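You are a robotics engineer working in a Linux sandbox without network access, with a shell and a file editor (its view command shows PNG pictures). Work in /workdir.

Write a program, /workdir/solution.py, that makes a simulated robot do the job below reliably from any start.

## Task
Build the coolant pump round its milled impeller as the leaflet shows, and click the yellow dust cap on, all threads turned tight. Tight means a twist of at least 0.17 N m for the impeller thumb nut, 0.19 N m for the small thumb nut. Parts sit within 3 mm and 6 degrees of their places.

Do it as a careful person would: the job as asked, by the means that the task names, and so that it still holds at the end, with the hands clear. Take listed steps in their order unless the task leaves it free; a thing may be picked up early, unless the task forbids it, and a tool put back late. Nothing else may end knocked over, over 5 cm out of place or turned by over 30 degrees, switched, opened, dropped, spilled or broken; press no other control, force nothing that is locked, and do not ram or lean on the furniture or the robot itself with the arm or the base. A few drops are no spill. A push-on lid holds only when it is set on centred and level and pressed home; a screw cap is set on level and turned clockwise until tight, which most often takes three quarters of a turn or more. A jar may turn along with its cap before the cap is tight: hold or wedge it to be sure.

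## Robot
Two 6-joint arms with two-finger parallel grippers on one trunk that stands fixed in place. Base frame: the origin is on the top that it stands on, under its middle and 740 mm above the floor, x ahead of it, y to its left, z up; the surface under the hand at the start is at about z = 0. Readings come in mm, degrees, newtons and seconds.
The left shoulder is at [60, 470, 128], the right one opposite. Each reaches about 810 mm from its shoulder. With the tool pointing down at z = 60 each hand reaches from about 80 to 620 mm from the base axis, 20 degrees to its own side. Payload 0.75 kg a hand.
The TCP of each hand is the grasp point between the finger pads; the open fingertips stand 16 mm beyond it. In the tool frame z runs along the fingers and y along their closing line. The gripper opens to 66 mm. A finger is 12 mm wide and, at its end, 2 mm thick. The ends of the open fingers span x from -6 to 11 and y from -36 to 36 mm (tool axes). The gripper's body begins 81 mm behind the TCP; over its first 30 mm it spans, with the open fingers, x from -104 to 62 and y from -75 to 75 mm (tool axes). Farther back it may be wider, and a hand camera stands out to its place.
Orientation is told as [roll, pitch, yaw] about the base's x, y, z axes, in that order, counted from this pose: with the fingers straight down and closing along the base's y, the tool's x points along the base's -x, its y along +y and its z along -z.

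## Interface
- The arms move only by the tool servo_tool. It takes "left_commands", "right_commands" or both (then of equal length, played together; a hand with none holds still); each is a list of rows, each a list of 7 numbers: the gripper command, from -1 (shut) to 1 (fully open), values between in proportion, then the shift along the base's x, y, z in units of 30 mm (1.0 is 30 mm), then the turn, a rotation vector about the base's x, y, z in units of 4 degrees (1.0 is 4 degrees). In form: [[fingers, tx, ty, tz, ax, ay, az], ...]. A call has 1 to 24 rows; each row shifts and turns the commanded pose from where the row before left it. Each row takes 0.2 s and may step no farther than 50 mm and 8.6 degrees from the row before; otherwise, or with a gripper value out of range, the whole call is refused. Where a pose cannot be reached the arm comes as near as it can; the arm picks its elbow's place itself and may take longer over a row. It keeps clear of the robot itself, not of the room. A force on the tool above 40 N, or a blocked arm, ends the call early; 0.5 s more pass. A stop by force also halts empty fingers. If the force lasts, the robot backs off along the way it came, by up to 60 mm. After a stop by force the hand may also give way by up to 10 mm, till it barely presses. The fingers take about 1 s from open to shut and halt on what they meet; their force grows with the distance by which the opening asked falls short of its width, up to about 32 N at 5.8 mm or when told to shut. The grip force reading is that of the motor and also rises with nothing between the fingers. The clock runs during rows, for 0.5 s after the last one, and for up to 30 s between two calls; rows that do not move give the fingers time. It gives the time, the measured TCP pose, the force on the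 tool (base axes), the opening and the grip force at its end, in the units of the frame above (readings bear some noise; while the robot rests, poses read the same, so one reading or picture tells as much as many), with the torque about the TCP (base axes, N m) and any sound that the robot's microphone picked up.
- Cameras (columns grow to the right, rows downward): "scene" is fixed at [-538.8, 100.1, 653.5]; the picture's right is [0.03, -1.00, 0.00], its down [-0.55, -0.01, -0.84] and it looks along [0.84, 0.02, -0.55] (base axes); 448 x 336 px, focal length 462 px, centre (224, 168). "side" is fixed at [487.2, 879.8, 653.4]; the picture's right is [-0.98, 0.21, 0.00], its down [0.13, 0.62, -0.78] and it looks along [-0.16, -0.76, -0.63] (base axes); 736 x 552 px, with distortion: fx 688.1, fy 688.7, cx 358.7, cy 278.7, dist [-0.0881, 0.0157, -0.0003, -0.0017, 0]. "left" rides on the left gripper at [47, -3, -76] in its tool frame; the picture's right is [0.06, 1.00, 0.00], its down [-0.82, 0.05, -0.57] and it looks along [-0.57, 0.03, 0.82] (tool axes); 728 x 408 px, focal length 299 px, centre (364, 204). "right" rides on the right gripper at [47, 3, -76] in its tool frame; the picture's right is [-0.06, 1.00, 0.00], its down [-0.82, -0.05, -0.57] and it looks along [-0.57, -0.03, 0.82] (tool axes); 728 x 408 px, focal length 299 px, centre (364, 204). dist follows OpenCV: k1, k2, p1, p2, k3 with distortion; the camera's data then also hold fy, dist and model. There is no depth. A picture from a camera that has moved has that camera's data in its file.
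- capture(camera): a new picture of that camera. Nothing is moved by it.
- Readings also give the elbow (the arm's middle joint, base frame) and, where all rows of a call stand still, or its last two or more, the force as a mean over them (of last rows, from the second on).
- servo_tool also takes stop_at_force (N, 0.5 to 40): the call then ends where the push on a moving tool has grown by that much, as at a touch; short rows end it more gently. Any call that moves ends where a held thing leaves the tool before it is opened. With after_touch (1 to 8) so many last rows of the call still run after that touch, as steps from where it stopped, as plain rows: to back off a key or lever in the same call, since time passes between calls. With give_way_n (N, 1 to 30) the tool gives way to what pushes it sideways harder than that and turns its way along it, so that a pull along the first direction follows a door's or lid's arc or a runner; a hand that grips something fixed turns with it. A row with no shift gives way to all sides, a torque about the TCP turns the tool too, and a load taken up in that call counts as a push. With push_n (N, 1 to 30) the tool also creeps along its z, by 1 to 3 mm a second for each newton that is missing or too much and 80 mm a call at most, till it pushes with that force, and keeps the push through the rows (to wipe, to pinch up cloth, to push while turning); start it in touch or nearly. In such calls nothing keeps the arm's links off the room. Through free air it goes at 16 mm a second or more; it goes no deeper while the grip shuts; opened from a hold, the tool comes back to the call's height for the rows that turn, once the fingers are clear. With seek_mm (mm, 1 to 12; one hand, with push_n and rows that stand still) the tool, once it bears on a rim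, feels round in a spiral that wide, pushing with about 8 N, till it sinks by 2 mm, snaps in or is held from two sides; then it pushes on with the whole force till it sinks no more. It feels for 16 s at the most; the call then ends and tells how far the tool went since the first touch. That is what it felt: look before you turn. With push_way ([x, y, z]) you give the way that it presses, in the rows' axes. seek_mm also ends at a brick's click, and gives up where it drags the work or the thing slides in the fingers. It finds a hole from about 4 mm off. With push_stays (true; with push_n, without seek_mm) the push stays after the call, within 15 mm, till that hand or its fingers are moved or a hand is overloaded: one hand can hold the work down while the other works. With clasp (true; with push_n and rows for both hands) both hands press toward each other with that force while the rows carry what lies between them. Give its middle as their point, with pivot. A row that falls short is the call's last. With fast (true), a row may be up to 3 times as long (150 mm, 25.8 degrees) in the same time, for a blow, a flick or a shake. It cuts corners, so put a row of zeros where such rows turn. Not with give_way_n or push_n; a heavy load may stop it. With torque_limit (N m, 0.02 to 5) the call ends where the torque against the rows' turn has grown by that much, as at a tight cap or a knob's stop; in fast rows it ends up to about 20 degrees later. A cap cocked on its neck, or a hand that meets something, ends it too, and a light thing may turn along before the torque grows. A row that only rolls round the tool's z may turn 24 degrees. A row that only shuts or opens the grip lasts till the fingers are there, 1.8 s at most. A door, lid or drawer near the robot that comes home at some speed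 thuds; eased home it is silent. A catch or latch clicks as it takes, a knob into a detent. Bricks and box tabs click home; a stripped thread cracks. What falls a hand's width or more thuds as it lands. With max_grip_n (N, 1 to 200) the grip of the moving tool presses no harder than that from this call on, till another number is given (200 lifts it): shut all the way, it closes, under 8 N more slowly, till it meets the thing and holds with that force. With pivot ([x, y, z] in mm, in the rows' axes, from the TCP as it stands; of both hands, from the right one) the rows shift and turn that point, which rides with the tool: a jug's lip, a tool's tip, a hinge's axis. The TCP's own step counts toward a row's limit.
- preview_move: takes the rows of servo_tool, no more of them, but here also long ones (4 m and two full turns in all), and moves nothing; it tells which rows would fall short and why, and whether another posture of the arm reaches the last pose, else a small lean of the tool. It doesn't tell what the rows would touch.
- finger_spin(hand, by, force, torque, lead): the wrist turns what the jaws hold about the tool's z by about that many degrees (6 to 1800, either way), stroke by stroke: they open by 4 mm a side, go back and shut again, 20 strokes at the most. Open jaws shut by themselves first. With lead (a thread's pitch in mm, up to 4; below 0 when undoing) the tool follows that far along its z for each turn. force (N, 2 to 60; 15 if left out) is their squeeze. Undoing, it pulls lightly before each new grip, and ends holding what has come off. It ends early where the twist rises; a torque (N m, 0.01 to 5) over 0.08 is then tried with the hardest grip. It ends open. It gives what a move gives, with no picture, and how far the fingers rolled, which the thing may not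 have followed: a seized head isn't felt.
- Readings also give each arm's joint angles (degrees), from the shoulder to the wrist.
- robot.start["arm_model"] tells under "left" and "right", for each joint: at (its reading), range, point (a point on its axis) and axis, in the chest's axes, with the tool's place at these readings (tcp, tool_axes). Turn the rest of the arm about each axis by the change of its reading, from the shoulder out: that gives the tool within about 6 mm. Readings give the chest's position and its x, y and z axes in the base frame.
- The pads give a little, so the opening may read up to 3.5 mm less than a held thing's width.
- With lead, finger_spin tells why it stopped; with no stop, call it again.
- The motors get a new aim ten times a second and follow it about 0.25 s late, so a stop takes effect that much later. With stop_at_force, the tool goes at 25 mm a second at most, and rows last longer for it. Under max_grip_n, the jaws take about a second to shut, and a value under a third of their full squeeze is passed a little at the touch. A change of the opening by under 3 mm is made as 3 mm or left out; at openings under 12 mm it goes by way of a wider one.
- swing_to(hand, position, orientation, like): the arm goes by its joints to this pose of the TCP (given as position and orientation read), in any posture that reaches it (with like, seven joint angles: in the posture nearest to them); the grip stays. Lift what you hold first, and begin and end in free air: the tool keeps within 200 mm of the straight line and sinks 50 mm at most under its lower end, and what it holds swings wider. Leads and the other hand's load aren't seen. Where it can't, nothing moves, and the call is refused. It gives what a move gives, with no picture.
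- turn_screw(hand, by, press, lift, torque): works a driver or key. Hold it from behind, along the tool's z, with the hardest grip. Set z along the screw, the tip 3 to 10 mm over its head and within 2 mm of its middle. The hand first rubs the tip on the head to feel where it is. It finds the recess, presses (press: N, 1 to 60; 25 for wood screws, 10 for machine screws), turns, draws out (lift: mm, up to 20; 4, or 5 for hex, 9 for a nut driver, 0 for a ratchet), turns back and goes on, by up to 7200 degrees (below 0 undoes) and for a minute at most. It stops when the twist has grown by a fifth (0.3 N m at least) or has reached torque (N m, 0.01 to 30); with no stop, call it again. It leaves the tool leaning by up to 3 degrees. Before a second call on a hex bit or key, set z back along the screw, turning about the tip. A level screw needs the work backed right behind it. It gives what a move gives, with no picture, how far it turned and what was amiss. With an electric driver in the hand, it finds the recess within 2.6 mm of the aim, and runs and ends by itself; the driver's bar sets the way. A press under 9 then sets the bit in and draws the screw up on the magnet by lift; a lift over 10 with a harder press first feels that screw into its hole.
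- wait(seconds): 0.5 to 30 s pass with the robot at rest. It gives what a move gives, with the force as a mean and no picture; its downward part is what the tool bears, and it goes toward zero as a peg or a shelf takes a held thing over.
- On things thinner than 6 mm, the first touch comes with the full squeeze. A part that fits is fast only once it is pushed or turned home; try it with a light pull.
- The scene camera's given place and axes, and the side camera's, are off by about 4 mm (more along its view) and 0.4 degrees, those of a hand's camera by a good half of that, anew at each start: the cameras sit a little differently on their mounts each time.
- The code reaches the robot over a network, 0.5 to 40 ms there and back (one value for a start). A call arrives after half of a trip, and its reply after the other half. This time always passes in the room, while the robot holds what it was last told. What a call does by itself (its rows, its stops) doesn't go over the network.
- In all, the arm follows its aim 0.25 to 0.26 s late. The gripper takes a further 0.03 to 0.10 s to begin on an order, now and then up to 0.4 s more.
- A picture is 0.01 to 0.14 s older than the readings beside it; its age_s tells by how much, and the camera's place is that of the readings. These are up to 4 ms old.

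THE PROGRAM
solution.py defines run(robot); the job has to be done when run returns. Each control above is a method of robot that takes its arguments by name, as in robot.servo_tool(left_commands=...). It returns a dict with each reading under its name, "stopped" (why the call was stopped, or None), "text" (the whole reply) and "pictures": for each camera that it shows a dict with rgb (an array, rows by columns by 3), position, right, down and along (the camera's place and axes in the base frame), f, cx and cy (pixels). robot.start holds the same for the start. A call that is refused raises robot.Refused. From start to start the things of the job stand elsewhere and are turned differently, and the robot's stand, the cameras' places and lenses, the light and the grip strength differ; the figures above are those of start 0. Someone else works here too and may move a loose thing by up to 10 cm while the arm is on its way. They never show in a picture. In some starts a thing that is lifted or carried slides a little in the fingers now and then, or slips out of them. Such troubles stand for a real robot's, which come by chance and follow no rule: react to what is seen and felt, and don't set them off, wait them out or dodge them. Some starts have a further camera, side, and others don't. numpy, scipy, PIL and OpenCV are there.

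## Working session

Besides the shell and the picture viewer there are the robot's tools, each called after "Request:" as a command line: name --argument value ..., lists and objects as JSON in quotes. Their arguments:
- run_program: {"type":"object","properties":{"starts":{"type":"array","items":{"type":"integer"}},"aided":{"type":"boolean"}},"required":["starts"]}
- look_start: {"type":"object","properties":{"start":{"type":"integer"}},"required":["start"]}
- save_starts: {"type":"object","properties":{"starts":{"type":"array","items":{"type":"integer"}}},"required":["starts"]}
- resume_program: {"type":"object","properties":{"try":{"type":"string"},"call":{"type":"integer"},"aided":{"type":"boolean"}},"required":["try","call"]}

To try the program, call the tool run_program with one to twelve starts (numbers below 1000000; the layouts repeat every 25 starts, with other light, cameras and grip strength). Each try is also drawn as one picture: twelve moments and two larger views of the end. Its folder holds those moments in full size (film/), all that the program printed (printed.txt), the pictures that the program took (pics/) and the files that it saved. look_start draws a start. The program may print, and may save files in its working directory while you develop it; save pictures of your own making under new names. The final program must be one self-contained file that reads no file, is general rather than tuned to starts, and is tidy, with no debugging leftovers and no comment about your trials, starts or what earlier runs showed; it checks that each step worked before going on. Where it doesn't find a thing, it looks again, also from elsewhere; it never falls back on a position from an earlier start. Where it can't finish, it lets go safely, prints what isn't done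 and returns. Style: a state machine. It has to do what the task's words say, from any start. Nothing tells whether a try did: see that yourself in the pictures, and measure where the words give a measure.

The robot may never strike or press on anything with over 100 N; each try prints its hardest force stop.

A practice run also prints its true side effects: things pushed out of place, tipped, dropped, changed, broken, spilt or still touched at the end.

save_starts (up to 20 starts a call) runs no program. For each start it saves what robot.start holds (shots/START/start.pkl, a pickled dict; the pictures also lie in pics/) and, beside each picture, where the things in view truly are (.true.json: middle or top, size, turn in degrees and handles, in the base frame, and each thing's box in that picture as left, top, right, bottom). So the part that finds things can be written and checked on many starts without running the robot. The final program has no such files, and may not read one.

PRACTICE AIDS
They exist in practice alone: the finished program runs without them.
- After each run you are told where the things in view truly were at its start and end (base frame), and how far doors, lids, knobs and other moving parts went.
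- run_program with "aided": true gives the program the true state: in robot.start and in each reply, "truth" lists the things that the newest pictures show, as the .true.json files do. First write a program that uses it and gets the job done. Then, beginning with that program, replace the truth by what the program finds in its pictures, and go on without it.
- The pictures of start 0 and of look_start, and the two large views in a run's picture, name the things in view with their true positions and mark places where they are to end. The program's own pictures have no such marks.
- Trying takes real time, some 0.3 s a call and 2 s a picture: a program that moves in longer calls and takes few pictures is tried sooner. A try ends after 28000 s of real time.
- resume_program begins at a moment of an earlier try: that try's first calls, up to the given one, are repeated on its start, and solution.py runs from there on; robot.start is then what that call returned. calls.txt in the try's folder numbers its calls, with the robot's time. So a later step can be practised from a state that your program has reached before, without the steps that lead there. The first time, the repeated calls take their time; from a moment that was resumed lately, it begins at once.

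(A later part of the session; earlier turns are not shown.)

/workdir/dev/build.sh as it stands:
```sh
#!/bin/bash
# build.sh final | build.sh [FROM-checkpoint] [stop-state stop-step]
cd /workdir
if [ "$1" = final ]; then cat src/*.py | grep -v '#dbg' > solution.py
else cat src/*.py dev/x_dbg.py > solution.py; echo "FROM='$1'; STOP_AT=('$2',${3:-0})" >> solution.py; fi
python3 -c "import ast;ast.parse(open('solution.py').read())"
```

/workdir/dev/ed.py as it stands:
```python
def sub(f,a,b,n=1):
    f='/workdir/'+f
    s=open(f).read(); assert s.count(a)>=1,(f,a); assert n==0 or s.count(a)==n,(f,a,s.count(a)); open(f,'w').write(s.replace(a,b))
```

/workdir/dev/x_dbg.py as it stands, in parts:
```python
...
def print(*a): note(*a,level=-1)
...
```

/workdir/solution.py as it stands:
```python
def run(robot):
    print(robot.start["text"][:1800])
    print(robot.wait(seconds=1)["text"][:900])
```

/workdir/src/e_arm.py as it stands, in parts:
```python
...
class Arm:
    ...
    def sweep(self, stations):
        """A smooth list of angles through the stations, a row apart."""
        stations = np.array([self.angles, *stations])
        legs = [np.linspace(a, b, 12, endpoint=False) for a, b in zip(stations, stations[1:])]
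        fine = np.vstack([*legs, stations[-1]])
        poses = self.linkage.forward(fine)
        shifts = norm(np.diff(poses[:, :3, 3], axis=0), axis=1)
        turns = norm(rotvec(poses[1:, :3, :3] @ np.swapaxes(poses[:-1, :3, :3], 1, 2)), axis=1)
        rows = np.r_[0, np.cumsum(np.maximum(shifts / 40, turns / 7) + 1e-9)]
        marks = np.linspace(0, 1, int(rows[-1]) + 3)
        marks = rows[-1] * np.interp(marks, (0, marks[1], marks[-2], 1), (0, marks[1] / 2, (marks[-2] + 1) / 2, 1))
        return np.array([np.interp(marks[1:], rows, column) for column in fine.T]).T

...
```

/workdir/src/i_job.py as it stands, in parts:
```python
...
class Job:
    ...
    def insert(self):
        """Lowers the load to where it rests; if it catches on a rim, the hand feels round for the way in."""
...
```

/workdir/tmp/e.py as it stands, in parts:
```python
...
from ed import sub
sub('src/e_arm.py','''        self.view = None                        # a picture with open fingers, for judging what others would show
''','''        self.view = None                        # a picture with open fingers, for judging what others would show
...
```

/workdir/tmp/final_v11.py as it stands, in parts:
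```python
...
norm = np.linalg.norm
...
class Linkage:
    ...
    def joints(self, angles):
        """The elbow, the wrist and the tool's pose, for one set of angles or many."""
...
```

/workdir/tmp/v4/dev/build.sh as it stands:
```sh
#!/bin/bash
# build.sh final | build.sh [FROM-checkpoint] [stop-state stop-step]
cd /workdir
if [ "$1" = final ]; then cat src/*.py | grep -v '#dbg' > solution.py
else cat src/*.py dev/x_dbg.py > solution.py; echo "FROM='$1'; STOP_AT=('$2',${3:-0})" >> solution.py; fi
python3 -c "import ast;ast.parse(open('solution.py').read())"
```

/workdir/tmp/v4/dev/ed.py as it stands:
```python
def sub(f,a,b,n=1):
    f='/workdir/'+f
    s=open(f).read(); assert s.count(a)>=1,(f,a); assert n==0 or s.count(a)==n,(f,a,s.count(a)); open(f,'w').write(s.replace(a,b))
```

```bash
cd /workdir && cp tmp/final_v11.py solution.py && grep -l "passed its limit" runs/0[34]*/log.txt | head; grep -h "passed its limit" runs/0[34]*/log.txt | cut -c1-160 | head; python3 - <<'EOF'
import pickle,glob,numpy as np
R=[]
for f in glob.glob('runs/04[0-3]_*/joints.pkl'):
    for n,hand,a0,a1,s,e,told,trim,droop,F,rows in pickle.load(open(f,'rb')):
        R.append((e[2],np.linalg.norm(F),rows,abs(told[2])))
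R=np.array(R)
for lo,hi in ((30,40),(40,44),(44,48),(48,55),(55,65),(65,80),(80,120)):
    m=(R[:,0]>=lo)&(R[:,0]<hi)
    if m.any(): print(lo,hi,m.sum(),np.percentile(R[m,1],[50,90,99,100]).round(1))
EOF
```

```text
30 40 16 [26.1 29.8 30.3 30.3]
40 44 25 [24.5 29.4 32.1 32.2]
44 48 107 [22.6 27.2 30.  30.3]
48 55 906 [10.1 25.1 28.1 30.2]
55 65 2483 [ 9.5 21.9 25.  26.6]
65 80 4452 [ 6.4 15.9 20.1 23.4]
80 120 9160 [ 5.9 10.9 17.  25.6]
```

```bash
cd /workdir && python3 - <<'EOF'
import sys; sys.path.insert(0,'dev')
from ed import sub
sub('src/e_arm.py','''        """A smooth list of angles through the stations, a row apart."""
''','''        """A smooth list of angles through the stations, a row apart.

        A stretched arm goes slowly, for its joints' friction reads as a large force on the tool.
        """
''')
sub('src/e_arm.py','''        rows = np.r_[0, np.cumsum(np.maximum(shifts / 40, turns / 7) + 1e-9)]
''','''        paces = np.interp(fine[1:, 2], (43, 56), (10, 40))
        rows = np.r_[0, np.cumsum(np.maximum(shifts / paces, turns / 7) + 1e-9)]
''')
EOF
dev/build.sh; cat dev/sum
```

```text
#!/bin/bash
for d in runs/$1_*; do echo "= $(basename $d): $(grep -o '== [a-z_]*' $d/log.txt | sort | uniq -c | awk '$3!~/next_step|set_up|finish|carry_on/{printf "%s %s, ",$3,$1}')"; grep -E "sought|wrong width|pedestal False|detours|preview|REFUSED|short by|set down at|SOUND" $d/log.txt | grep -v snap | cut -c3-${W:-130} | head -${N:-8}; done
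```

Request:
run_program --starts '[40010,41013,41014,41015,41016,41017,41018,41019,41020,41021,41022,41023]' --aided true

```text
start 40010: the program ran to its end; ended at 984 s after 841 calls; force stops 0; side effects: none; picture: runs/046_start40010/film.png
truly, at the start (base frame, mm): shaft seal middle [191.0, 152.0, 5.0], turned -79.0 degrees; bronze spacer middle [424.0, 258.0, 5.0], turned 176.0 degrees; milled impeller middle [358.0, 331.0, 16.0], turned 137.0 degrees; dowel pin middle [154.0, -219.0, 24.0], turned -160.0 degrees; dowel pin middle [107.0, -237.0, 24.0], turned -160.0 degrees; pump casing middle [541.0, 59.0, 20.0], turned -51.0 degrees; inlet cover middle [379.0, -124.0, 19.0], turned -122.0 degrees; impeller thumb nut middle [311.0, 224.0, 11.0], turned 82.0 degrees; dust cap middle [117.0, -48.0, 7.0], turned -74.0 degrees; small thumb nut middle [392.0, 213.0, 8.0], turned -49.0 degrees; small thumb nut middle [-45.0, -219.0, 8.0], turned -45.0 degrees; small thumb nut middle [139.0, 109.0, 8.0], turned 10.0 degrees; pump pedestal middle [276.0, 49.0, 51.0], turned -135.0 degrees; leaflet middle [599.0, -182.0, 133.0], turned -137.0 degrees; dowel holder middle [130.0, -228.0, 10.0], turned -160.0 degrees
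truly, at the end (base frame, mm): shaft seal middle [276.0, 50.0, 45.0], turned -79.0 degrees; bronze spacer middle [276.0, 49.0, 53.0], turned 114.0 degrees; milled impeller middle [276.0, 49.0, 73.0], turned 103.0 degrees; dowel pin middle [239.0, 86.0, 46.0], turned -165.0 degrees; dowel pin middle [326.0, 63.0, 46.0], turned -179.0 degrees; pump casing middle [274.0, 47.0, 60.0], turned -135.0 degrees; inlet cover middle [285.0, 41.0, 99.0], turned -135.0 degrees; impeller thumb nut middle [276.0, 50.0, 99.0], turned 121.0 degrees; dust cap middle [276.0, 50.0, 115.0], turned -60.0 degrees; small thumb nut middle [225.0, 36.0, 96.0], turned -37.0 degrees; small thumb nut middle [289.0, 101.0, 96.0], turned 12.0 degrees; small thumb nut middle [313.0, 12.0, 96.0], turned 112.0 degrees; dowel holder middle [128.0, -228.0, 10.0], turned -161.0 degrees; pump pedestal middle [276.0, 50.0, 51.0], turned -135.0 degrees; leaflet middle [599.0, -182.0, 133.0], turned -137.0 degrees
[362] Tight: impeller thumb nut, 0.25 N m, 6.0 turns
[569] Tight: small thumb nut, 0.32 N m, 6.0 turns
[692] Tight: small thumb nut, 0.30 N m, 6.1 turns
[777] Tight: small thumb nut, 0.30 N m, 6.0 turns
[839] The cap has clicked on.
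[841] The pump is built.
calls 841 cpu 104

start 41013: the program ran to its end; ended at 1066 s after 883 calls; force stops 0; side effects: none; picture: runs/046_start41013/film.png
truly, at the start (base frame, mm): shaft seal middle [493.0, 287.0, 5.0], turned -128.0 degrees; bronze spacer middle [389.0, 345.0, 5.0], turned -116.0 degrees; milled impeller middle [321.0, 223.0, 16.0], turned 173.0 degrees; dowel pin middle [30.0, -149.0, 24.0], turned -151.0 degrees; dowel pin middle [-14.0, -173.0, 24.0], turned -151.0 degrees; pump casing middle [457.0, 127.0, 20.0], turned 50.0 degrees; inlet cover middle [232.0, -125.0, 19.0], turned -134.0 degrees; impeller thumb nut middle [596.0, 247.0, 11.0], turned 56.0 degrees; dust cap middle [59.0, -233.0, 7.0], turned 107.0 degrees; small thumb nut middle [184.0, -267.0, 8.0], turned -55.0 degrees; small thumb nut middle [355.0, -55.0, 8.0], turned -173.0 degrees; small thumb nut middle [101.0, 9.0, 8.0], turned -46.0 degrees; pump pedestal middle [276.0, 49.0, 51.0], turned -135.0 degrees; leaflet middle [551.0, -170.0, 133.0], turned -143.0 degrees; dowel holder middle [8.0, -161.0, 10.0], turned -151.0 degrees
truly, at the end (base frame, mm): shaft seal middle [276.0, 49.0, 44.0], turned -173.0 degrees; bronze spacer middle [276.0, 50.0, 53.0], turned -163.0 degrees; dowel pin middle [326.0, 63.0, 46.0], turned -166.0 degrees; dowel pin middle [239.0, 86.0, 46.0], turned 165.0 degrees; pump casing middle [275.0, 48.0, 60.0], turned -135.0 degrees; inlet cover middle [285.0, 41.0, 99.0], turned -135.0 degrees; impeller thumb nut middle [276.0, 50.0, 99.0], turned 61.0 degrees; dust cap middle [276.0, 49.0, 115.0], turned 91.0 degrees; small thumb nut middle [225.0, 36.0, 96.0], turned 17.0 degrees; small thumb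 nut middle [290.0, 101.0, 96.0], turned -117.0 degrees; small thumb nut middle [313.0, 12.0, 96.0], turned 28.0 degrees; dowel holder middle [8.0, -162.0, 10.0], turned -151.0 degrees; pump pedestal middle [276.0, 50.0, 51.0], turned -135.0 degrees; leaflet middle [551.0, -170.0, 133.0], turned -143.0 degrees
[429] Tight: impeller thumb nut, 0.30 N m, 6.0 turns
[608] Tight: small thumb nut, 0.30 N m, 6.1 turns
[730] Tight: small thumb nut, 0.30 N m, 6.0 turns
[831] Tight: small thumb nut, 0.34 N m, 6.1 turns
[881] The cap has clicked on.
[883] The pump is built.
calls 883 cpu 125

start 41014: the program ran to its end; ended at 1016 s after 844 calls; force stops 0; side effects: none; picture: runs/046_start41014/film.png
truly, at the start (base frame, mm): shaft seal middle [84.0, 21.0, 5.0], turned 111.0 degrees; bronze spacer middle [107.0, 183.0, 5.0], turned 159.0 degrees; milled impeller middle [330.0, 192.0, 16.0], turned 78.0 degrees; dowel pin middle [7.0, -196.0, 24.0], turned -100.0 degrees; dowel pin middle [-2.0, -245.0, 24.0], turned -100.0 degrees; pump casing middle [436.0, 81.0, 20.0], turned -7.0 degrees; inlet cover middle [181.0, -279.0, 19.0], turned 166.0 degrees; impeller thumb nut middle [332.0, -151.0, 11.0], turned -36.0 degrees; dust cap middle [59.0, -332.0, 7.0], turned 148.0 degrees; small thumb nut middle [236.0, 247.0, 8.0], turned 94.0 degrees; small thumb nut middle [-89.0, -153.0, 8.0], turned -49.0 degrees; small thumb nut middle [-106.0, -360.0, 8.0], turned 151.0 degrees; leaflet middle [573.0, -198.0, 133.0], turned -135.0 degrees; pump pedestal middle [205.0, -21.0, 51.0], turned -135.0 degrees; dowel holder middle [2.0, -220.0, 10.0], turned -100.0 degrees
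truly, at the end (base frame, mm): milled impeller middle [205.0, -21.0, 73.0], turned 103.0 degrees; dowel pin middle [255.0, -8.0, 46.0], turned -133.0 degrees; dowel pin middle [168.0, 16.0, 46.0], turned -117.0 degrees; pump casing middle [205.0, -23.0, 60.0], turned -135.0 degrees; inlet cover middle [193.0, -25.0, 99.0], turned 105.0 degrees; impeller thumb nut middle [205.0, -21.0, 99.0], turned -13.0 degrees; dust cap middle [205.0, -22.0, 115.0], turned 130.0 degrees; small thumb nut middle [219.0, 30.0, 96.0], turned 106.0 degrees; small thumb nut middle [243.0, -59.0, 96.0], turned -66.0 degrees; small thumb nut middle [154.0, -35.0, 96.0], turned 73.0 degrees; dowel holder middle [4.0, -222.0, 10.0], turned -99.0 degrees; pump pedestal middle [205.0, -21.0, 51.0], turned -135.0 degrees; leaflet middle [573.0, -198.0, 133.0], turned -135.0 degrees
[298] Trouble: the impeller thumb nut has slipped out of the fingers
[391] Tight: impeller thumb nut, 0.28 N m, 6.0 turns
[597] Tight: small thumb nut, 0.30 N m, 6.0 turns
[692] Tight: small thumb nut, 0.29 N m, 6.0 turns
[782] Tight: small thumb nut, 0.28 N m, 6.0 turns
[842] The cap has clicked on.
[844] The pump is built.
calls 844 cpu 146

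start 41015: the program ran to its end; ended at 1027 s after 851 calls; force stops 0; side effects: none; picture: runs/046_start41015/film.png
truly, at the start (base frame, mm): shaft seal middle [330.0, 329.0, 5.0], turned 24.0 degrees; bronze spacer middle [35.0, 118.0, 5.0], turned -125.0 degrees; milled impeller middle [205.0, 263.0, 16.0], turned -40.0 degrees; dowel pin middle [264.0, -233.0, 24.0], turned -95.0 degrees; dowel pin middle [260.0, -283.0, 24.0], turned -95.0 degrees; pump casing middle [462.0, 273.0, 20.0], turned -17.0 degrees; inlet cover middle [155.0, -1.0, 19.0], turned -153.0 degrees; impeller thumb nut middle [134.0, 320.0, 11.0], turned -13.0 degrees; dust cap middle [333.0, -61.0, 7.0], turned -78.0 degrees; small thumb nut middle [407.0, -50.0, 8.0], turned 107.0 degrees; small thumb nut middle [115.0, 131.0, 8.0], turned -177.0 degrees; small thumb nut middle [409.0, -317.0, 8.0], turned -90.0 degrees; dowel holder middle [262.0, -258.0, 10.0], turned -95.0 degrees; pump pedestal middle [310.0, 80.0, 51.0], turned -90.0 degrees
truly, at the end (base frame, mm): shaft seal middle [310.0, 80.0, 44.0], turned -7.0 degrees; bronze spacer middle [310.0, 80.0, 53.0], turned -110.0 degrees; milled impeller middle [310.0, 80.0, 73.0], turned -31.0 degrees; dowel pin middle [336.0, 125.0, 46.0], turned -90.0 degrees; dowel pin middle [258.0, 80.0, 46.0], turned -76.0 degrees; pump casing middle [310.0, 78.0, 60.0], turned -90.0 degrees; inlet cover middle [322.0, 80.0, 99.0], turned -90.0 degrees; impeller thumb nut middle [310.0, 80.0, 99.0], turned 80.0 degrees; dust cap middle [310.0, 80.0, 115.0], turned -66.0 degrees; small thumb nut middle [284.0, 126.0, 96.0], turned 177.0 degrees; small thumb nut middle [363.0, 80.0, 96.0], turned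 -105.0 degrees; small thumb nut middle [283.0, 34.0, 96.0], turned 54.0 degrees; dowel holder middle [261.0, -259.0, 10.0], turned -95.0 degrees; pump pedestal middle [310.0, 80.0, 51.0], turned -90.0 degrees
[350] Tight: impeller thumb nut, 0.30 N m, 6.1 turns
[526] Tight: small thumb nut, 0.32 N m, 6.1 turns
[662] Tight: small thumb nut, 0.30 N m, 6.0 turns
[786] Tight: small thumb nut, 0.31 N m, 6.1 turns
[849] The cap has clicked on.
[851] The pump is built.
calls 851 cpu 120

start 41016: the program ran to its end; ended at 1048 s after 821 calls; force stops 0; side effects: none; picture: runs/046_start41016/film.png
truly, at the start (base frame, mm): shaft seal middle [194.0, 32.0, 5.0], turned -166.0 degrees; bronze spacer middle [185.0, 268.0, 5.0], turned 89.0 degrees; milled impeller middle [82.0, 170.0, 16.0], turned 0.0 degrees; dowel pin middle [219.0, -254.0, 24.0], turned -59.0 degrees; dowel pin middle [245.0, -296.0, 24.0], turned -59.0 degrees; pump casing middle [427.0, 337.0, 20.0], turned 101.0 degrees; inlet cover middle [247.0, -102.0, 19.0], turned 75.0 degrees; impeller thumb nut middle [514.0, 439.0, 11.0], turned -42.0 degrees; dust cap middle [381.0, -266.0, 7.0], turned 5.0 degrees; small thumb nut middle [125.0, 52.0, 8.0], turned 178.0 degrees; small thumb nut middle [483.0, 166.0, 8.0], turned 108.0 degrees; small thumb nut middle [411.0, -66.0, 8.0], turned 89.0 degrees; pump pedestal middle [310.0, 80.0, 51.0], turned -90.0 degrees; dowel holder middle [232.0, -275.0, 10.0], turned -59.0 degrees; leaflet middle [691.0, 93.0, 133.0], turned -90.0 degrees
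truly, at the end (base frame, mm): shaft seal middle [310.0, 80.0, 44.0], turned 179.0 degrees; bronze spacer middle [310.0, 80.0, 53.0], turned 179.0 degrees; milled impeller middle [310.0, 80.0, 73.0], turned 28.0 degrees; dowel pin middle [258.0, 80.0, 46.0], turned -45.0 degrees; pump casing middle [311.0, 78.0, 60.0], turned -91.0 degrees; inlet cover middle [305.0, 69.0, 99.0], turned 150.0 degrees; impeller thumb nut middle [310.0, 80.0, 99.0], turned -56.0 degrees; dust cap middle [311.0, 79.0, 115.0], turned 36.0 degrees; small thumb nut middle [363.0, 80.0, 96.0], turned -112.0 degrees; small thumb nut middle [284.0, 34.0, 96.0], turned 163.0 degrees; small thumb nut middle [284.0, 126.0, 96.0], turned -111.0 degrees; dowel holder middle [232.0, -274.0, 10.0], turned -58.0 degrees; pump pedestal middle [310.0, 80.0, 51.0], turned -90.0 degrees
[363] Tight: impeller thumb nut, 0.30 N m, 6.0 turns
[544] Tight: small thumb nut, 0.30 N m, 6.1 turns
[669] Tight: small thumb nut, 0.35 N m, 6.1 turns
[766] Tight: small thumb nut, 0.37 N m, 6.0 turns
[819] The cap has clicked on.
[821] The pump is built.
calls 821 cpu 162

start 41017: the program ran to its end; ended at 1078 s after 879 calls; force stops 0; side effects: none; picture: runs/046_start41017/film.png
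truly, at the start (base frame, mm): shaft seal middle [182.0, 194.0, 5.0], turned -40.0 degrees; bronze spacer middle [268.0, 282.0, 5.0], turned 159.0 degrees; milled impeller middle [573.0, 370.0, 16.0], turned 24.0 degrees; dowel pin middle [164.0, -136.0, 24.0], turned -151.0 degrees; dowel pin middle [120.0, -161.0, 24.0], turned -151.0 degrees; pump casing middle [161.0, 321.0, 20.0], turned 31.0 degrees; inlet cover middle [268.0, -81.0, 19.0], turned -43.0 degrees; impeller thumb nut middle [518.0, 96.0, 11.0], turned 70.0 degrees; dust cap middle [158.0, 16.0, 7.0], turned -131.0 degrees; small thumb nut middle [58.0, -110.0, 8.0], turned -148.0 degrees; small thumb nut middle [-66.0, -62.0, 8.0], turned -110.0 degrees; small thumb nut middle [40.0, -183.0, 8.0], turned -6.0 degrees; pump pedestal middle [276.0, 120.0, 51.0], turned -135.0 degrees; leaflet middle [478.0, -179.0, 133.0], turned -141.0 degrees; dowel holder middle [142.0, -148.0, 10.0], turned -151.0 degrees
truly, at the end (base frame, mm): shaft seal middle [276.0, 120.0, 44.0], turned -73.0 degrees; bronze spacer middle [276.0, 120.0, 53.0], turned 143.0 degrees; milled impeller middle [276.0, 120.0, 73.0], turned -16.0 degrees; dowel pin middle [326.0, 134.0, 46.0], turned -136.0 degrees; dowel pin middle [239.0, 157.0, 46.0], turned -122.0 degrees; pump casing middle [274.0, 119.0, 60.0], turned -135.0 degrees; inlet cover middle [279.0, 132.0, 99.0], turned -14.0 degrees; impeller thumb nut middle [276.0, 120.0, 99.0], turned 100.0 degrees; dust cap middle [276.0, 120.0, 115.0], turned -115.0 degrees; small thumb nut middle [313.0, 83.0, 96.0], turned -151.0 degrees; small thumb nut middle [225.0, 107.0, 96.0], turned -144.0 degrees; small thumb nut middle [289.0, 171.0, 96.0], turned 110.0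 degrees; dowel holder middle [143.0, -149.0, 10.0], turned -152.0 degrees; pump pedestal middle [276.0, 120.0, 51.0], turned -135.0 degrees; leaflet middle [478.0, -179.0, 133.0], turned -141.0 degrees
[360] Tight: impeller thumb nut, 0.35 N m, 6.0 turns
[572] Tight: small thumb nut, 0.31 N m, 6.1 turns
[694] Tight: small thumb nut, 0.27 N m, 6.0 turns
[820] Tight: small thumb nut, 0.33 N m, 6.0 turns
[877] The cap has clicked on.
[879] The pump is built.
calls 879 cpu 149

start 41018: the program ran to its end; ended at 1204 s after 978 calls; force stops 0; side effects: none; picture: runs/046_start41018/film.png
truly, at the start (base frame, mm): shaft seal middle [363.0, 42.0, 5.0], turned 71.0 degrees; bronze spacer middle [226.0, 304.0, 5.0], turned -177.0 degrees; milled impeller middle [487.0, 365.0, 16.0], turned -42.0 degrees; dowel pin middle [26.0, -88.0, 24.0], turned -128.0 degrees; dowel pin middle [-5.0, -127.0, 24.0], turned -128.0 degrees; pump casing middle [401.0, 501.0, 20.0], turned 69.0 degrees; inlet cover middle [212.0, -52.0, 19.0], turned 61.0 degrees; impeller thumb nut middle [409.0, 218.0, 11.0], turned 31.0 degrees; dust cap middle [152.0, 56.0, 7.0], turned -122.0 degrees; small thumb nut middle [247.0, 240.0, 8.0], turned -71.0 degrees; small thumb nut middle [-104.0, 57.0, 8.0], turned -118.0 degrees; small thumb nut middle [16.0, -183.0, 8.0], turned 167.0 degrees; leaflet middle [475.0, -148.0, 133.0], turned -139.0 degrees; pump pedestal middle [276.0, 120.0, 51.0], turned -135.0 degrees; dowel holder middle [10.0, -107.0, 10.0], turned -128.0 degrees
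truly, at the end (base frame, mm): shaft seal middle [276.0, 120.0, 44.0], turned 75.0 degrees; bronze spacer middle [276.0, 120.0, 53.0], turned 165.0 degrees; milled impeller middle [276.0, 120.0, 73.0], turned -78.0 degrees; dowel pin middle [239.0, 157.0, 46.0], turned -92.0 degrees; dowel pin middle [326.0, 133.0, 46.0], turned -73.0 degrees; pump casing middle [276.0, 118.0, 60.0], turned -135.0 degrees; inlet cover middle [279.0, 131.0, 99.0], turned -15.0 degrees; impeller thumb nut middle [276.0, 120.0, 99.0], turned 62.0 degrees; dust cap middle [276.0, 119.0, 115.0], turned -76.0 degrees; small thumb nut middle [225.0, 106.0, 96.0], turned -70.0 degrees; small thumb nut middle [290.0, 171.0, 96.0], turned 73.0 degrees; small thumb nut middle [313.0, 83.0, 96.0], turned 148.0 degrees; pump pedestal middle [276.0, 120.0, 51.0], turned -135.0 degrees; leaflet middle [475.0, -148.0, 133.0], turned -139.0 degrees; dowel holder middle [10.0, -109.0, 10.0], turned -128.0 degrees
[156] Trouble: the hand was stopped on its way down
[545] Tight: impeller thumb nut, 0.32 N m, 6.0 turns
[760] Tight: small thumb nut, 0.31 N m, 6.1 turns
[848] Tight: small thumb nut, 0.38 N m, 6.1 turns
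[933] Tight: small thumb nut, 0.29 N m, 6.0 turns
[976] The cap has clicked on.
[978] The pump is built.
calls 978 cpu 143

start 41019: the program ran to its end; ended at 1011 s after 831 calls; force stops 0; side effects: none; picture: runs/046_start41019/film.png
truly, at the start (base frame, mm): shaft seal middle [301.0, -84.0, 5.0], turned 119.0 degrees; bronze spacer middle [113.0, 102.0, 5.0], turned 10.0 degrees; milled impeller middle [382.0, 285.0, 16.0], turned -46.0 degrees; dowel pin middle [23.0, -163.0, 24.0], turned -114.0 degrees; dowel pin middle [2.0, -208.0, 24.0], turned -114.0 degrees; pump casing middle [459.0, 153.0, 20.0], turned -157.0 degrees; inlet cover middle [154.0, -79.0, 19.0], turned 137.0 degrees; impeller thumb nut middle [590.0, 217.0, 11.0], turned 62.0 degrees; dust cap middle [241.0, -196.0, 7.0], turned -142.0 degrees; small thumb nut middle [141.0, 239.0, 8.0], turned -159.0 degrees; small thumb nut middle [278.0, 197.0, 8.0], turned -112.0 degrees; small thumb nut middle [59.0, -101.0, 8.0], turned -129.0 degrees; pump pedestal middle [276.0, 49.0, 51.0], turned -135.0 degrees; leaflet middle [570.0, -103.0, 133.0], turned -138.0 degrees; dowel holder middle [13.0, -186.0, 10.0], turned -114.0 degrees
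truly, at the end (base frame, mm): shaft seal middle [276.0, 50.0, 44.0], turned 119.0 degrees; bronze spacer middle [276.0, 49.0, 53.0], turned 24.0 degrees; milled impeller middle [276.0, 49.0, 73.0], turned -76.0 degrees; dowel pin middle [326.0, 63.0, 46.0], turned -75.0 degrees; dowel pin middle [239.0, 86.0, 46.0], turned -164.0 degrees; pump casing middle [275.0, 47.0, 60.0], turned -135.0 degrees; inlet cover middle [264.0, 46.0, 99.0], turned 105.0 degrees; impeller thumb nut middle [276.0, 49.0, 99.0], turned 82.0 degrees; dust cap middle [276.0, 49.0, 115.0], turned -127.0 degrees; small thumb nut middle [289.0, 101.0, 96.0], turned -41.0 degrees; small thumb nut middle [225.0, 36.0, 96.0], turned -87.0 degrees; small thumb nut middle [313.0, 12.0, 96.0], turned -13.0 degrees; dowel holder middle [12.0, -185.0, 10.0], turned -115.0 degrees; pump pedestal middle [276.0, 49.0, 51.0], turned -135.0 degrees
[383] Tight: impeller thumb nut, 0.31 N m, 6.0 turns
[598] Tight: small thumb nut, 0.28 N m, 6.0 turns
[684] Tight: small thumb nut, 0.32 N m, 6.0 turns
[770] Tight: small thumb nut, 0.29 N m, 6.0 turns
[829] The cap has clicked on.
[831] The pump is built.
calls 831 cpu 135

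start 41020: the program ran to its end; ended at 381 s after 268 calls; force stops 0; side effects: none; picture: runs/046_start41020/film.png
truly, at the start (base frame, mm): shaft seal middle [345.0, 263.0, 5.0], turned -22.0 degrees; bronze spacer middle [426.0, 332.0, 5.0], turned 124.0 degrees; milled impeller middle [505.0, 384.0, 16.0], turned -128.0 degrees; dowel pin middle [55.0, -98.0, 24.0], turned -114.0 degrees; dowel pin middle [35.0, -144.0, 24.0], turned -114.0 degrees; pump casing middle [522.0, 191.0, 20.0], turned 68.0 degrees; inlet cover middle [195.0, -28.0, 19.0], turned -53.0 degrees; impeller thumb nut middle [364.0, 8.0, 11.0], turned 16.0 degrees; dust cap middle [112.0, -242.0, 7.0], turned 147.0 degrees; small thumb nut middle [279.0, 273.0, 8.0], turned -18.0 degrees; small thumb nut middle [124.0, 179.0, 8.0], turned -115.0 degrees; small thumb nut middle [155.0, -182.0, 8.0], turned -22.0 degrees; pump pedestal middle [276.0, 120.0, 51.0], turned -135.0 degrees; leaflet middle [434.0, -174.0, 133.0], turned -146.0 degrees
truly, at the end (base frame, mm): shaft seal middle [283.0, 89.0, 54.0], turned 134.0 degrees; bronze spacer middle [426.0, 332.0, 5.0], turned 124.0 degrees; milled impeller middle [505.0, 384.0, 16.0], turned -128.0 degrees; dowel pin middle [55.0, -98.0, 24.0], turned -114.0 degrees; dowel pin middle [35.0, -144.0, 24.0], turned -114.0 degrees; pump casing middle [522.0, 191.0, 20.0], turned 68.0 degrees; inlet cover middle [195.0, -28.0, 19.0], turned -53.0 degrees; impeller thumb nut middle [364.0, 8.0, 11.0], turned 16.0 degrees; dust cap middle [112.0, -242.0, 7.0], turned 147.0 degrees; small thumb nut middle [279.0, 273.0, 8.0], turned -18.0 degrees; small thumb nut middle [189.0, 171.0, 8.0], turned -98.0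 degrees; small thumb nut middle [155.0, -182.0, 8.0], turned -22.0 degrees; dowel holder middle [45.0, -121.0, 10.0], turned -114.0 degrees; pump pedestal middle [276.0, 120.0, 51.0], turned -135.0 degrees
[74] Trouble: the shaft seal has slipped out of the fingers
[263] Giving up: finding the shaft seal has failed 6 times
[268] Not done: shaft seal, bronze spacer, dowel pin, dowel pin, impeller, impeller thumb nut, casing, inlet cover, small thumb nut, small thumb nut, small thumb nut, dust cap
calls 268 cpu 91

start 41021: the program ran to its end; ended at 976 s after 807 calls; force stops 0; side effects: none; picture: runs/046_start41021/film.png
truly, at the start (base frame, mm): shaft seal middle [124.0, 95.0, 5.0], turned 131.0 degrees; bronze spacer middle [337.0, 386.0, 5.0], turned -168.0 degrees; milled impeller middle [389.0, 191.0, 16.0], turned 135.0 degrees; dowel pin middle [83.0, -280.0, 24.0], turned -139.0 degrees; dowel pin middle [46.0, -313.0, 24.0], turned -139.0 degrees; pump casing middle [477.0, 35.0, 20.0], turned -136.0 degrees; inlet cover middle [181.0, -189.0, 19.0], turned -46.0 degrees; impeller thumb nut middle [463.0, 233.0, 11.0], turned 74.0 degrees; dust cap middle [-144.0, -142.0, 7.0], turned -178.0 degrees; small thumb nut middle [103.0, -27.0, 8.0], turned -52.0 degrees; small thumb nut middle [285.0, 161.0, 8.0], turned -107.0 degrees; small thumb nut middle [-49.0, -347.0, 8.0], turned 123.0 degrees; leaflet middle [559.0, -197.0, 133.0], turned -138.0 degrees; dowel holder middle [65.0, -297.0, 10.0], turned -139.0 degrees
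truly, at the end (base frame, mm): shaft seal middle [240.0, 14.0, 44.0], turned 122.0 degrees; bronze spacer middle [241.0, 14.0, 53.0], turned 129.0 degrees; milled impeller middle [241.0, 14.0, 73.0], turned 104.0 degrees; dowel pin middle [291.0, 28.0, 46.0], turned -165.0 degrees; dowel pin middle [204.0, 51.0, 46.0], turned 75.0 degrees; pump casing middle [240.0, 12.0, 60.0], turned -135.0 degrees; inlet cover middle [229.0, 11.0, 99.0], turned 105.0 degrees; impeller thumb nut middle [240.0, 14.0, 99.0], turned 76.0 degrees; dust cap middle [241.0, 14.0, 115.0], turned 137.0 degrees; small thumb nut middle [278.0, -23.0, 96.0], turned -51.0 degrees; small thumb nut middle [189.0, 1.0, 96.0], turned -65.0 degrees; small thumb nut middle [254.0, 65.0, 96.0], turned 177.0 degrees; dowel holder middle [66.0, -298.0, 10.0], turned -137.0 degrees; pump pedestal middle [240.0, 14.0, 51.0], turned -135.0 degrees; leaflet middle [559.0, -197.0, 133.0], turned -138.0 degrees
[352] Tight: impeller thumb nut, 0.30 N m, 6.0 turns
[535] Tight: small thumb nut, 0.29 N m, 6.0 turns
[654] Tight: small thumb nut, 0.35 N m, 6.0 turns
[741] Tight: small thumb nut, 0.29 N m, 6.0 turns
[805] The cap has clicked on.
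[807] The pump is built.
calls 807 cpu 106

start 41022: the program ran to its end; ended at 982 s after 810 calls; force stops 0; side effects: none; picture: runs/046_start41022/film.png
truly, at the start (base frame, mm): shaft seal middle [527.0, 224.0, 5.0], turned 67.0 degrees; bronze spacer middle [457.0, 290.0, 5.0], turned 132.0 degrees; milled impeller middle [241.0, 311.0, 16.0], turned 175.0 degrees; dowel pin middle [92.0, -88.0, 24.0], turned -153.0 degrees; dowel pin middle [48.0, -111.0, 24.0], turned -153.0 degrees; pump casing middle [392.0, 189.0, 20.0], turned -106.0 degrees; inlet cover middle [227.0, -233.0, 19.0], turned -110.0 degrees; impeller thumb nut middle [372.0, 392.0, 11.0], turned -38.0 degrees; dust cap middle [68.0, -281.0, 7.0], turned -172.0 degrees; small thumb nut middle [233.0, 165.0, 8.0], turned -51.0 degrees; small thumb nut middle [290.0, -95.0, 8.0], turned -124.0 degrees; small thumb nut middle [-96.0, -89.0, 8.0], turned -93.0 degrees; leaflet middle [563.0, -190.0, 133.0], turned -136.0 degrees; pump pedestal middle [276.0, 50.0, 51.0], turned -135.0 degrees; dowel holder middle [70.0, -99.0, 10.0], turned -153.0 degrees
truly, at the end (base frame, mm): shaft seal middle [276.0, 50.0, 45.0], turned 30.0 degrees; bronze spacer middle [276.0, 49.0, 53.0], turned 91.0 degrees; milled impeller middle [276.0, 50.0, 73.0], turned 164.0 degrees; dowel pin middle [239.0, 86.0, 46.0], turned -135.0 degrees; dowel pin middle [326.0, 63.0, 46.0], turned -135.0 degrees; pump casing middle [276.0, 48.0, 60.0], turned -135.0 degrees; inlet cover middle [265.0, 47.0, 99.0], turned 105.0 degrees; impeller thumb nut middle [276.0, 50.0, 99.0], turned -45.0 degrees; dust cap middle [277.0, 50.0, 115.0], turned -81.0 degrees; small thumb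 nut middle [289.0, 101.0, 96.0], turned -55.0 degrees; small thumb nut middle [225.0, 36.0, 96.0], turned 12.0 degrees; small thumb nut middle [313.0, 12.0, 96.0], turned -112.0 degrees; dowel holder middle [70.0, -99.0, 10.0], turned -154.0 degrees; pump pedestal middle [276.0, 50.0, 51.0], turned -135.0 degrees; leaflet middle [563.0, -190.0, 133.0], turned -136.0 degrees
[345] Tight: impeller thumb nut, 0.26 N m, 6.0 turns
[582] Tight: small thumb nut, 0.31 N m, 6.0 turns
[670] Tight: small thumb nut, 0.32 N m, 6.0 turns
[759] Tight: small thumb nut, 0.31 N m, 6.0 turns
[808] The cap has clicked on.
[810] The pump is built.
calls 810 cpu 107

start 41023: the program ran to its end; ended at 1108 s after 894 calls; force stops 0; side effects: none; picture: runs/046_start41023/film.png
truly, at the start (base frame, mm): shaft seal middle [446.0, 422.0, 5.0], turned -175.0 degrees; bronze spacer middle [320.0, 403.0, 5.0], turned 109.0 degrees; milled impeller middle [158.0, 352.0, 16.0], turned -5.0 degrees; dowel pin middle [225.0, -245.0, 24.0], turned -75.0 degrees; dowel pin middle [239.0, -294.0, 24.0], turned -75.0 degrees; pump casing middle [434.0, 262.0, 20.0], turned -130.0 degrees; inlet cover middle [287.0, -88.0, 19.0], turned 110.0 degrees; impeller thumb nut middle [199.0, 211.0, 11.0], turned 8.0 degrees; dust cap middle [459.0, -45.0, 7.0], turned 6.0 degrees; small thumb nut middle [187.0, -15.0, 8.0], turned -100.0 degrees; small thumb nut middle [291.0, 212.0, 8.0], turned 172.0 degrees; small thumb nut middle [383.0, -246.0, 8.0], turned 2.0 degrees; pump pedestal middle [310.0, 80.0, 51.0], turned -90.0 degrees; dowel holder middle [232.0, -269.0, 10.0], turned -75.0 degrees; leaflet middle [690.0, 71.0, 133.0], turned -90.0 degrees
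truly, at the end (base frame, mm): shaft seal middle [310.0, 80.0, 44.0], turned 137.0 degrees; milled impeller middle [310.0, 80.0, 73.0], turned -30.0 degrees; dowel pin middle [336.0, 125.0, 46.0], turned -74.0 degrees; dowel pin middle [258.0, 80.0, 46.0], turned -59.0 degrees; pump casing middle [310.0, 78.0, 60.0], turned -90.0 degrees; inlet cover middle [304.0, 69.0, 99.0], turned 150.0 degrees; impeller thumb nut middle [310.0, 80.0, 99.0], turned 53.0 degrees; dust cap middle [310.0, 79.0, 115.0], turned -3.0 degrees; small thumb nut middle [363.0, 80.0, 96.0], turned -42.0 degrees; small thumb nut middle [283.0, 126.0, 96.0], turned 135.0 degrees; small thumb nut middle [284.0, 34.0, 96.0], turned 103.0 degrees; dowel holder middle [231.0, -268.0, 10.0], turned -73.0 degrees; pump pedestal middle [310.0, 80.0, 51.0], turned -90.0 degrees
[407] Tight: impeller thumb nut, 0.37 N m, 6.0 turns
[618] Tight: small thumb nut, 0.28 N m, 6.0 turns
[709] Tight: small thumb nut, 0.36 N m, 6.1 turns
[831] Tight: small thumb nut, 0.32 N m, 6.1 turns
[892] The cap has clicked on.
[894] The pump is built.
calls 894 cpu 159
```

```bash
cd /workdir; tar czf bak/v12.tgz src dev; sed -n '/== pick shaft/,/Trouble/p' runs/046_start41020/log.txt | cut -c1-200 | head -50; sed -n '/Trouble/,+16p' runs/046_start41020/log.txt | cut -c1-220; echo ======; grep -n -B28 -A22 "Trouble" runs/046_start41018/log.txt | cut -c1-200; ls runs/046_start41020/pics | grep png | tr '\n' ' '
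```

```text
0 [42] == pick shaft seal t=0
1 [46]   spot share 0.65 [-1.   1.3  1.2  0.  -0.  -0. ]
1 [50]   at grasp [ 0.4 -0.3 -0.9  0.1 -0.3 -0. ]
0 [52]   load share 0.12 [ 0.1  0.  -0.   0.1  0.2 -0. ] w 26.60
0 [55]   load share 0.13 [ 0.1 -0.   0.1 -0.1 -0.1  0. ] w 26.60
0 [55] == align shaft seal t=0
1 [55]   overview [ 98.1 106.9 110.7 108.5  95.6 103.6  74.5  73.6]
3 [55]   route gap 35 ends [19.4 41.3]
0 [58]   load share 0.13 [-0.   0.2  0.  -0.2 -0.2  0. ] w 26.60
1 [58]   pedestal True share 0.72 n 96 [ 2.9 -3.5  1.8 -0.4  0.2 -0. ]
2 [61]   off 14 [-0.2  0.9  0.3] [0. 0. 0.]
1 [63]   pedestal True share 0.76 n 98 [-0.5 -0.4  1.3 -0.1  0.1  0.1]
2 [63]   off 9 [-0.3 -0.  -0.7] [-0.1  0.  -0. ]
0 [65]   load share 0.13 [-0.1 -0.  -0.  -0.1 -0.1  0. ] w 26.60
2 [65]   pedestal True share 0.76 n 103 [-0.1 -0.3  0.5 -0.2  0.2  0. ]
2 [65]   off 5 [-1.2 -0.2 -0.5] [-0.3 -0.  -0. ]
2 [67]   pedestal True share 0.77 n 103 [-0.1 -0.3  0.9 -0.1  0.1  0.1]
1 [67]   off 2 [-1.  -0.2 -0.3] [-0.3  0.  -0.1]
0 [67] == insert shaft seal t=0
2 [68]   lower 3 [-1.  -0.3 60.6] [-0.8, 2.1, 11.6]
2 [69]   lower 3 [-0.6 -0.2 60.4] [-4.0, 3.3, 13.1]
2 [70]   lower 3 [ 0.8 -0.7 58.3] [-3.7, 2.3, 15.2]
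2 [71]   lower 3 [ 2.8 -0.8 56.3] [-1.1, -0.4, 18.2]
2 [72]   lower 3 [ 4.1 -0.7 53.7] [-0.1, -3.3, 16.6]
2 [73]   lower 6.00 [ 3.6  0.3 45.1] [0.7, -3.3, 11.5]
0 [74]   stopped: stopped in row 3 (left hand): the held thing left the tool; the commanded pose is now the measured one
-1 [74] Trouble: the shaft seal has slipped out of the fingers
-1 [74] Trouble: the shaft seal has slipped out of the fingers
0 [74] == recover shaft seal t=92
0 [78] == carry_on shaft seal t=97
0 [78] == check shaft seal t=97
1 [79]   pedestal True share 0.72 n 116 [ 0.7  0.2  0.2 -0.3  0.1 -0. ]
0 [79]  CHECK shaft seal share 0.18 n 60 [-0.1  0.3 56.9 -0.1  0.2  0. ] seat 0.07 others 0.18
3 [79]   route gap 45 ends [39.9 71.5]
1 [82]   pedestal True share 0.77 n 164 [-4.3 -0.4 -1.2 -0.3 -0.1 -0. ]
0 [82]  CHECK shaft seal share 0.29 n 51 [ 0.  -0.7 45.6  0.   0.1 -0. ] seat 0.16 others 0.29
3 [82]   route gap 71 ends [72.3 75.3]
1 [85]   pedestal True share 0.73 n 159 [ 3.6  2.9 -1.  -0.1 -0.2  0.1]
0 [85]  CHECK shaft seal share 0.10 n 34 [ 0.1  0.3  0.3 -0.1  0.  -0. ] seat 0.10 others 0.16
3 [85]   route gap 69 ends [72.2 71.6]
1 [89]   pedestal True share 0.82 n 160 [-7.2  2.   0.5  0.1  0.1 -0.2]
0 [89]  CHECK shaft seal share 0.20 n 47 [-0.5 -0.  33.   0.  -0.3  0. ] seat 0.06 others 0.20
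0 [89] == find shaft seal t=0
0 [89] == search shaft seal t=0
======
115-2 [133]   lower 6.00 [-0.7  0.7 21.7] [0.7, -1.5, 5.4]
116-2 [134]   lower 6.00 [-0.6  0.7 15.2] [0.1, -0.8, 5.1]
117-2 [135]   lower 6.00 [-0.3  0.6  9.5] [-0.2, -1.2, 4.8]
118-2 [136]   lower 6.00 [-0.4  0.5  3.7] [1.0, -0.5, 5.0]
119-2 [137]   lower 3.00 [-0.6  0.5  1.1] [0.2, -1.0, 7.9]
120-1 [138]   lower 3.00 [-0.6  0.5  0.8] [0.9, -1.7, 15.5]
121-0 [138] == release bronze spacer t=130
122-0 [141] == check bronze spacer t=134
123-1 [142]   pedestal True share 0.79 n 120 [ 0.1 -0.3  1.3 -0.1  0.1 -0.1]
124-0 [142]  CHECK bronze spacer share 0.81 n 32 [ 0.4 -0.   1.4 -0.3 -0.3  0. ] seat 0.81 others 0.83
125-0 [142]    truth bronze spacer [ 0.  0. 54.] [49.0, 58.0] tilt 0 ped [276.0, 120.0] -135.00
126-0 [142] == next_step dowel pin t=0
127-0 [142] == find dowel pin t=0
128-0 [142] == approach dowel pin t=0
129-0 [142]  plan left lean 0 direct True [-93.6  45.6  54.5  -0.5  81.8   0.6] [ 21.4 -76.7   3.5]
130-3 [142]   route gap 8 ends [36.6  7.7]
131-2 [145]   pin share 0.66 n 22 scale 1.62
132-2 [145]   pin share 0.40 n 22 scale 1.62
133-1 [145]   sees dowel-holder 14,-105 0.75/1.6, small-nut 19,-182 0.81/1.3, dowel-pin -1,-125,6 0.66/1.6
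134-1 [145]  plan left lean -16 direct True [-95.1  43.6  58.9  -1.3  63.7   0.4] [  -1.3 -124.5    6.1]
135-3 [145]   route gap 8 ends [7.7 9.6]
136-2 [148]   pin share 0.83 n 22 scale 1.92
137-2 [148]   pin share 0.60 n 17 scale 1.92
138-1 [148]   sees dowel-holder 13,-108 0.80/1.9, small-nut 19,-183 0.77/1.5, dowel-pin -2,-127,4 0.83/1.9, dowel-pin 29,-88,4 0.60/1.9
139-1 [148]  plan left lean -16 direct True [-95.2  44.   58.7  -1.3  63.   -0.3] [  -1.9 -127.2    3.7]
140-0 [149] == pick dowel pin t=0
141-1 [153]   spot share 0.82 [ 1.4  0.2 -0.1 -0.3 -0.3 -0. ]
142-0 [156]   stopped: ["left hand out of reach, approached as far as the arm can: row 3 (row 3: the arm would meet the robot's body; short by 3.0 mm and 0.0 degrees)"]
143:-1 [156] Trouble: the hand was stopped on its way down
144-0 [156] == recover dowel pin t=148
145-0 [159] == carry_on dowel pin t=153
146-0 [159] == find dowel pin t=153
147-0 [159] == approach dowel pin t=153
148-0 [159]  plan left lean -16 direct True [-93.8  44.4  57.9  -5.8  64.4  17.7] [  -1.2 -126.     3.5]
149-3 [159]   route gap -0 ends [24. -0.]
150-2 [162]   pin share 0.74 n 22 scale 1.92
151-2 [162]   pin share 0.00 n 0 scale 1.92
152-1 [162]   sees dowel-holder 14,-106 0.78/1.9, small-nut 19,-182 0.80/1.5, dowel-pin -1,-126,3 0.74/1.9, dowel-pin 29,-87,3 0.30/1.9
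153-1 [162]  plan left lean -16 direct True [-93.7  44.7  57.3  -6.   65.   18. ] [  -1.4 -126.1    3.1]
154-0 [163] == pick dowel pin t=0
155-1 [167]   spot share 0.74 [ 0.3 -0.1 -0.   0.4 -0.1  0. ]
156-1 [171]   at grasp [-1.   0.3 -1.5 -0.4  0.1  0.2]
157-1 [173]   load share 0.70 [-0.1 -0.1  0.2  0.1 -0.4  0. ] w 6.70
158-1 [176]   load share 0.70 [-0.  -0.2 -0.1 -0.2 -0.1 -0. ] w 6.70
159-0 [176] == align dowel pin t=0
160-1 [176]   overview [ 75.5  46.1 134.1 124.8 129.2 143.4 107.1 137.1]
161-3 [176]   route gap 7 ends [ 8.7 51.3]
162-1 [179]   load share 0.84 [-1.5 -0.4 -1.8 -0.4  1.5 -0.2] w 6.70
163-1 [179]   pedestal True share 0.79 n 81 [-2.9 -0.7 -0.4  0.  -0.1  0.5]
164-2 [182]   off 14 [-0.2  0.2 -0.3] [-0.   0.3 -0.3]
165-1 [184]   pedestal True share 0.72 n 80 [ 2.6  1.1 -0.2  0.1 -0.5 -0.4]
000_left.png 000_right.png 000_scene.png 000_side.png 008_scene.png 009_side.png 014_left.png 017_left.png 023_left.png 026_left.png 033_right.png 037_right.png 042_right.png 049_left.png 055_left.png 062_left.png 066_left.png 070_left.png 076_left.png 078_left.png 081_left.png 095_left.png 098_left.png 102_left.png 107_left.png 110_scene.png 111_side.png 116_left.png 119_scene.png 120_side.png 125_left.png 128_left.png 132_left.png 138_right.png 145_left.png 149_left.png 157_right.png 165_left.png 170_left.png 174_left.png 178_left.png 181_scene.png 182_side.png 186_left.png 190_scene.png 191_side.png 195_left.png 198_left.png 202_left.png 208_right.png 215_left.png 218_left.png 221_left.png 229_right.png 237_left.png 241_left.png 248_right.png 255_left.png 259_left.png 266_right.png 273_left.png 282_right.png 286_scene.png 287_side.png 291_left.png 294_scene.png 295_side.png 299_left.png 
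```

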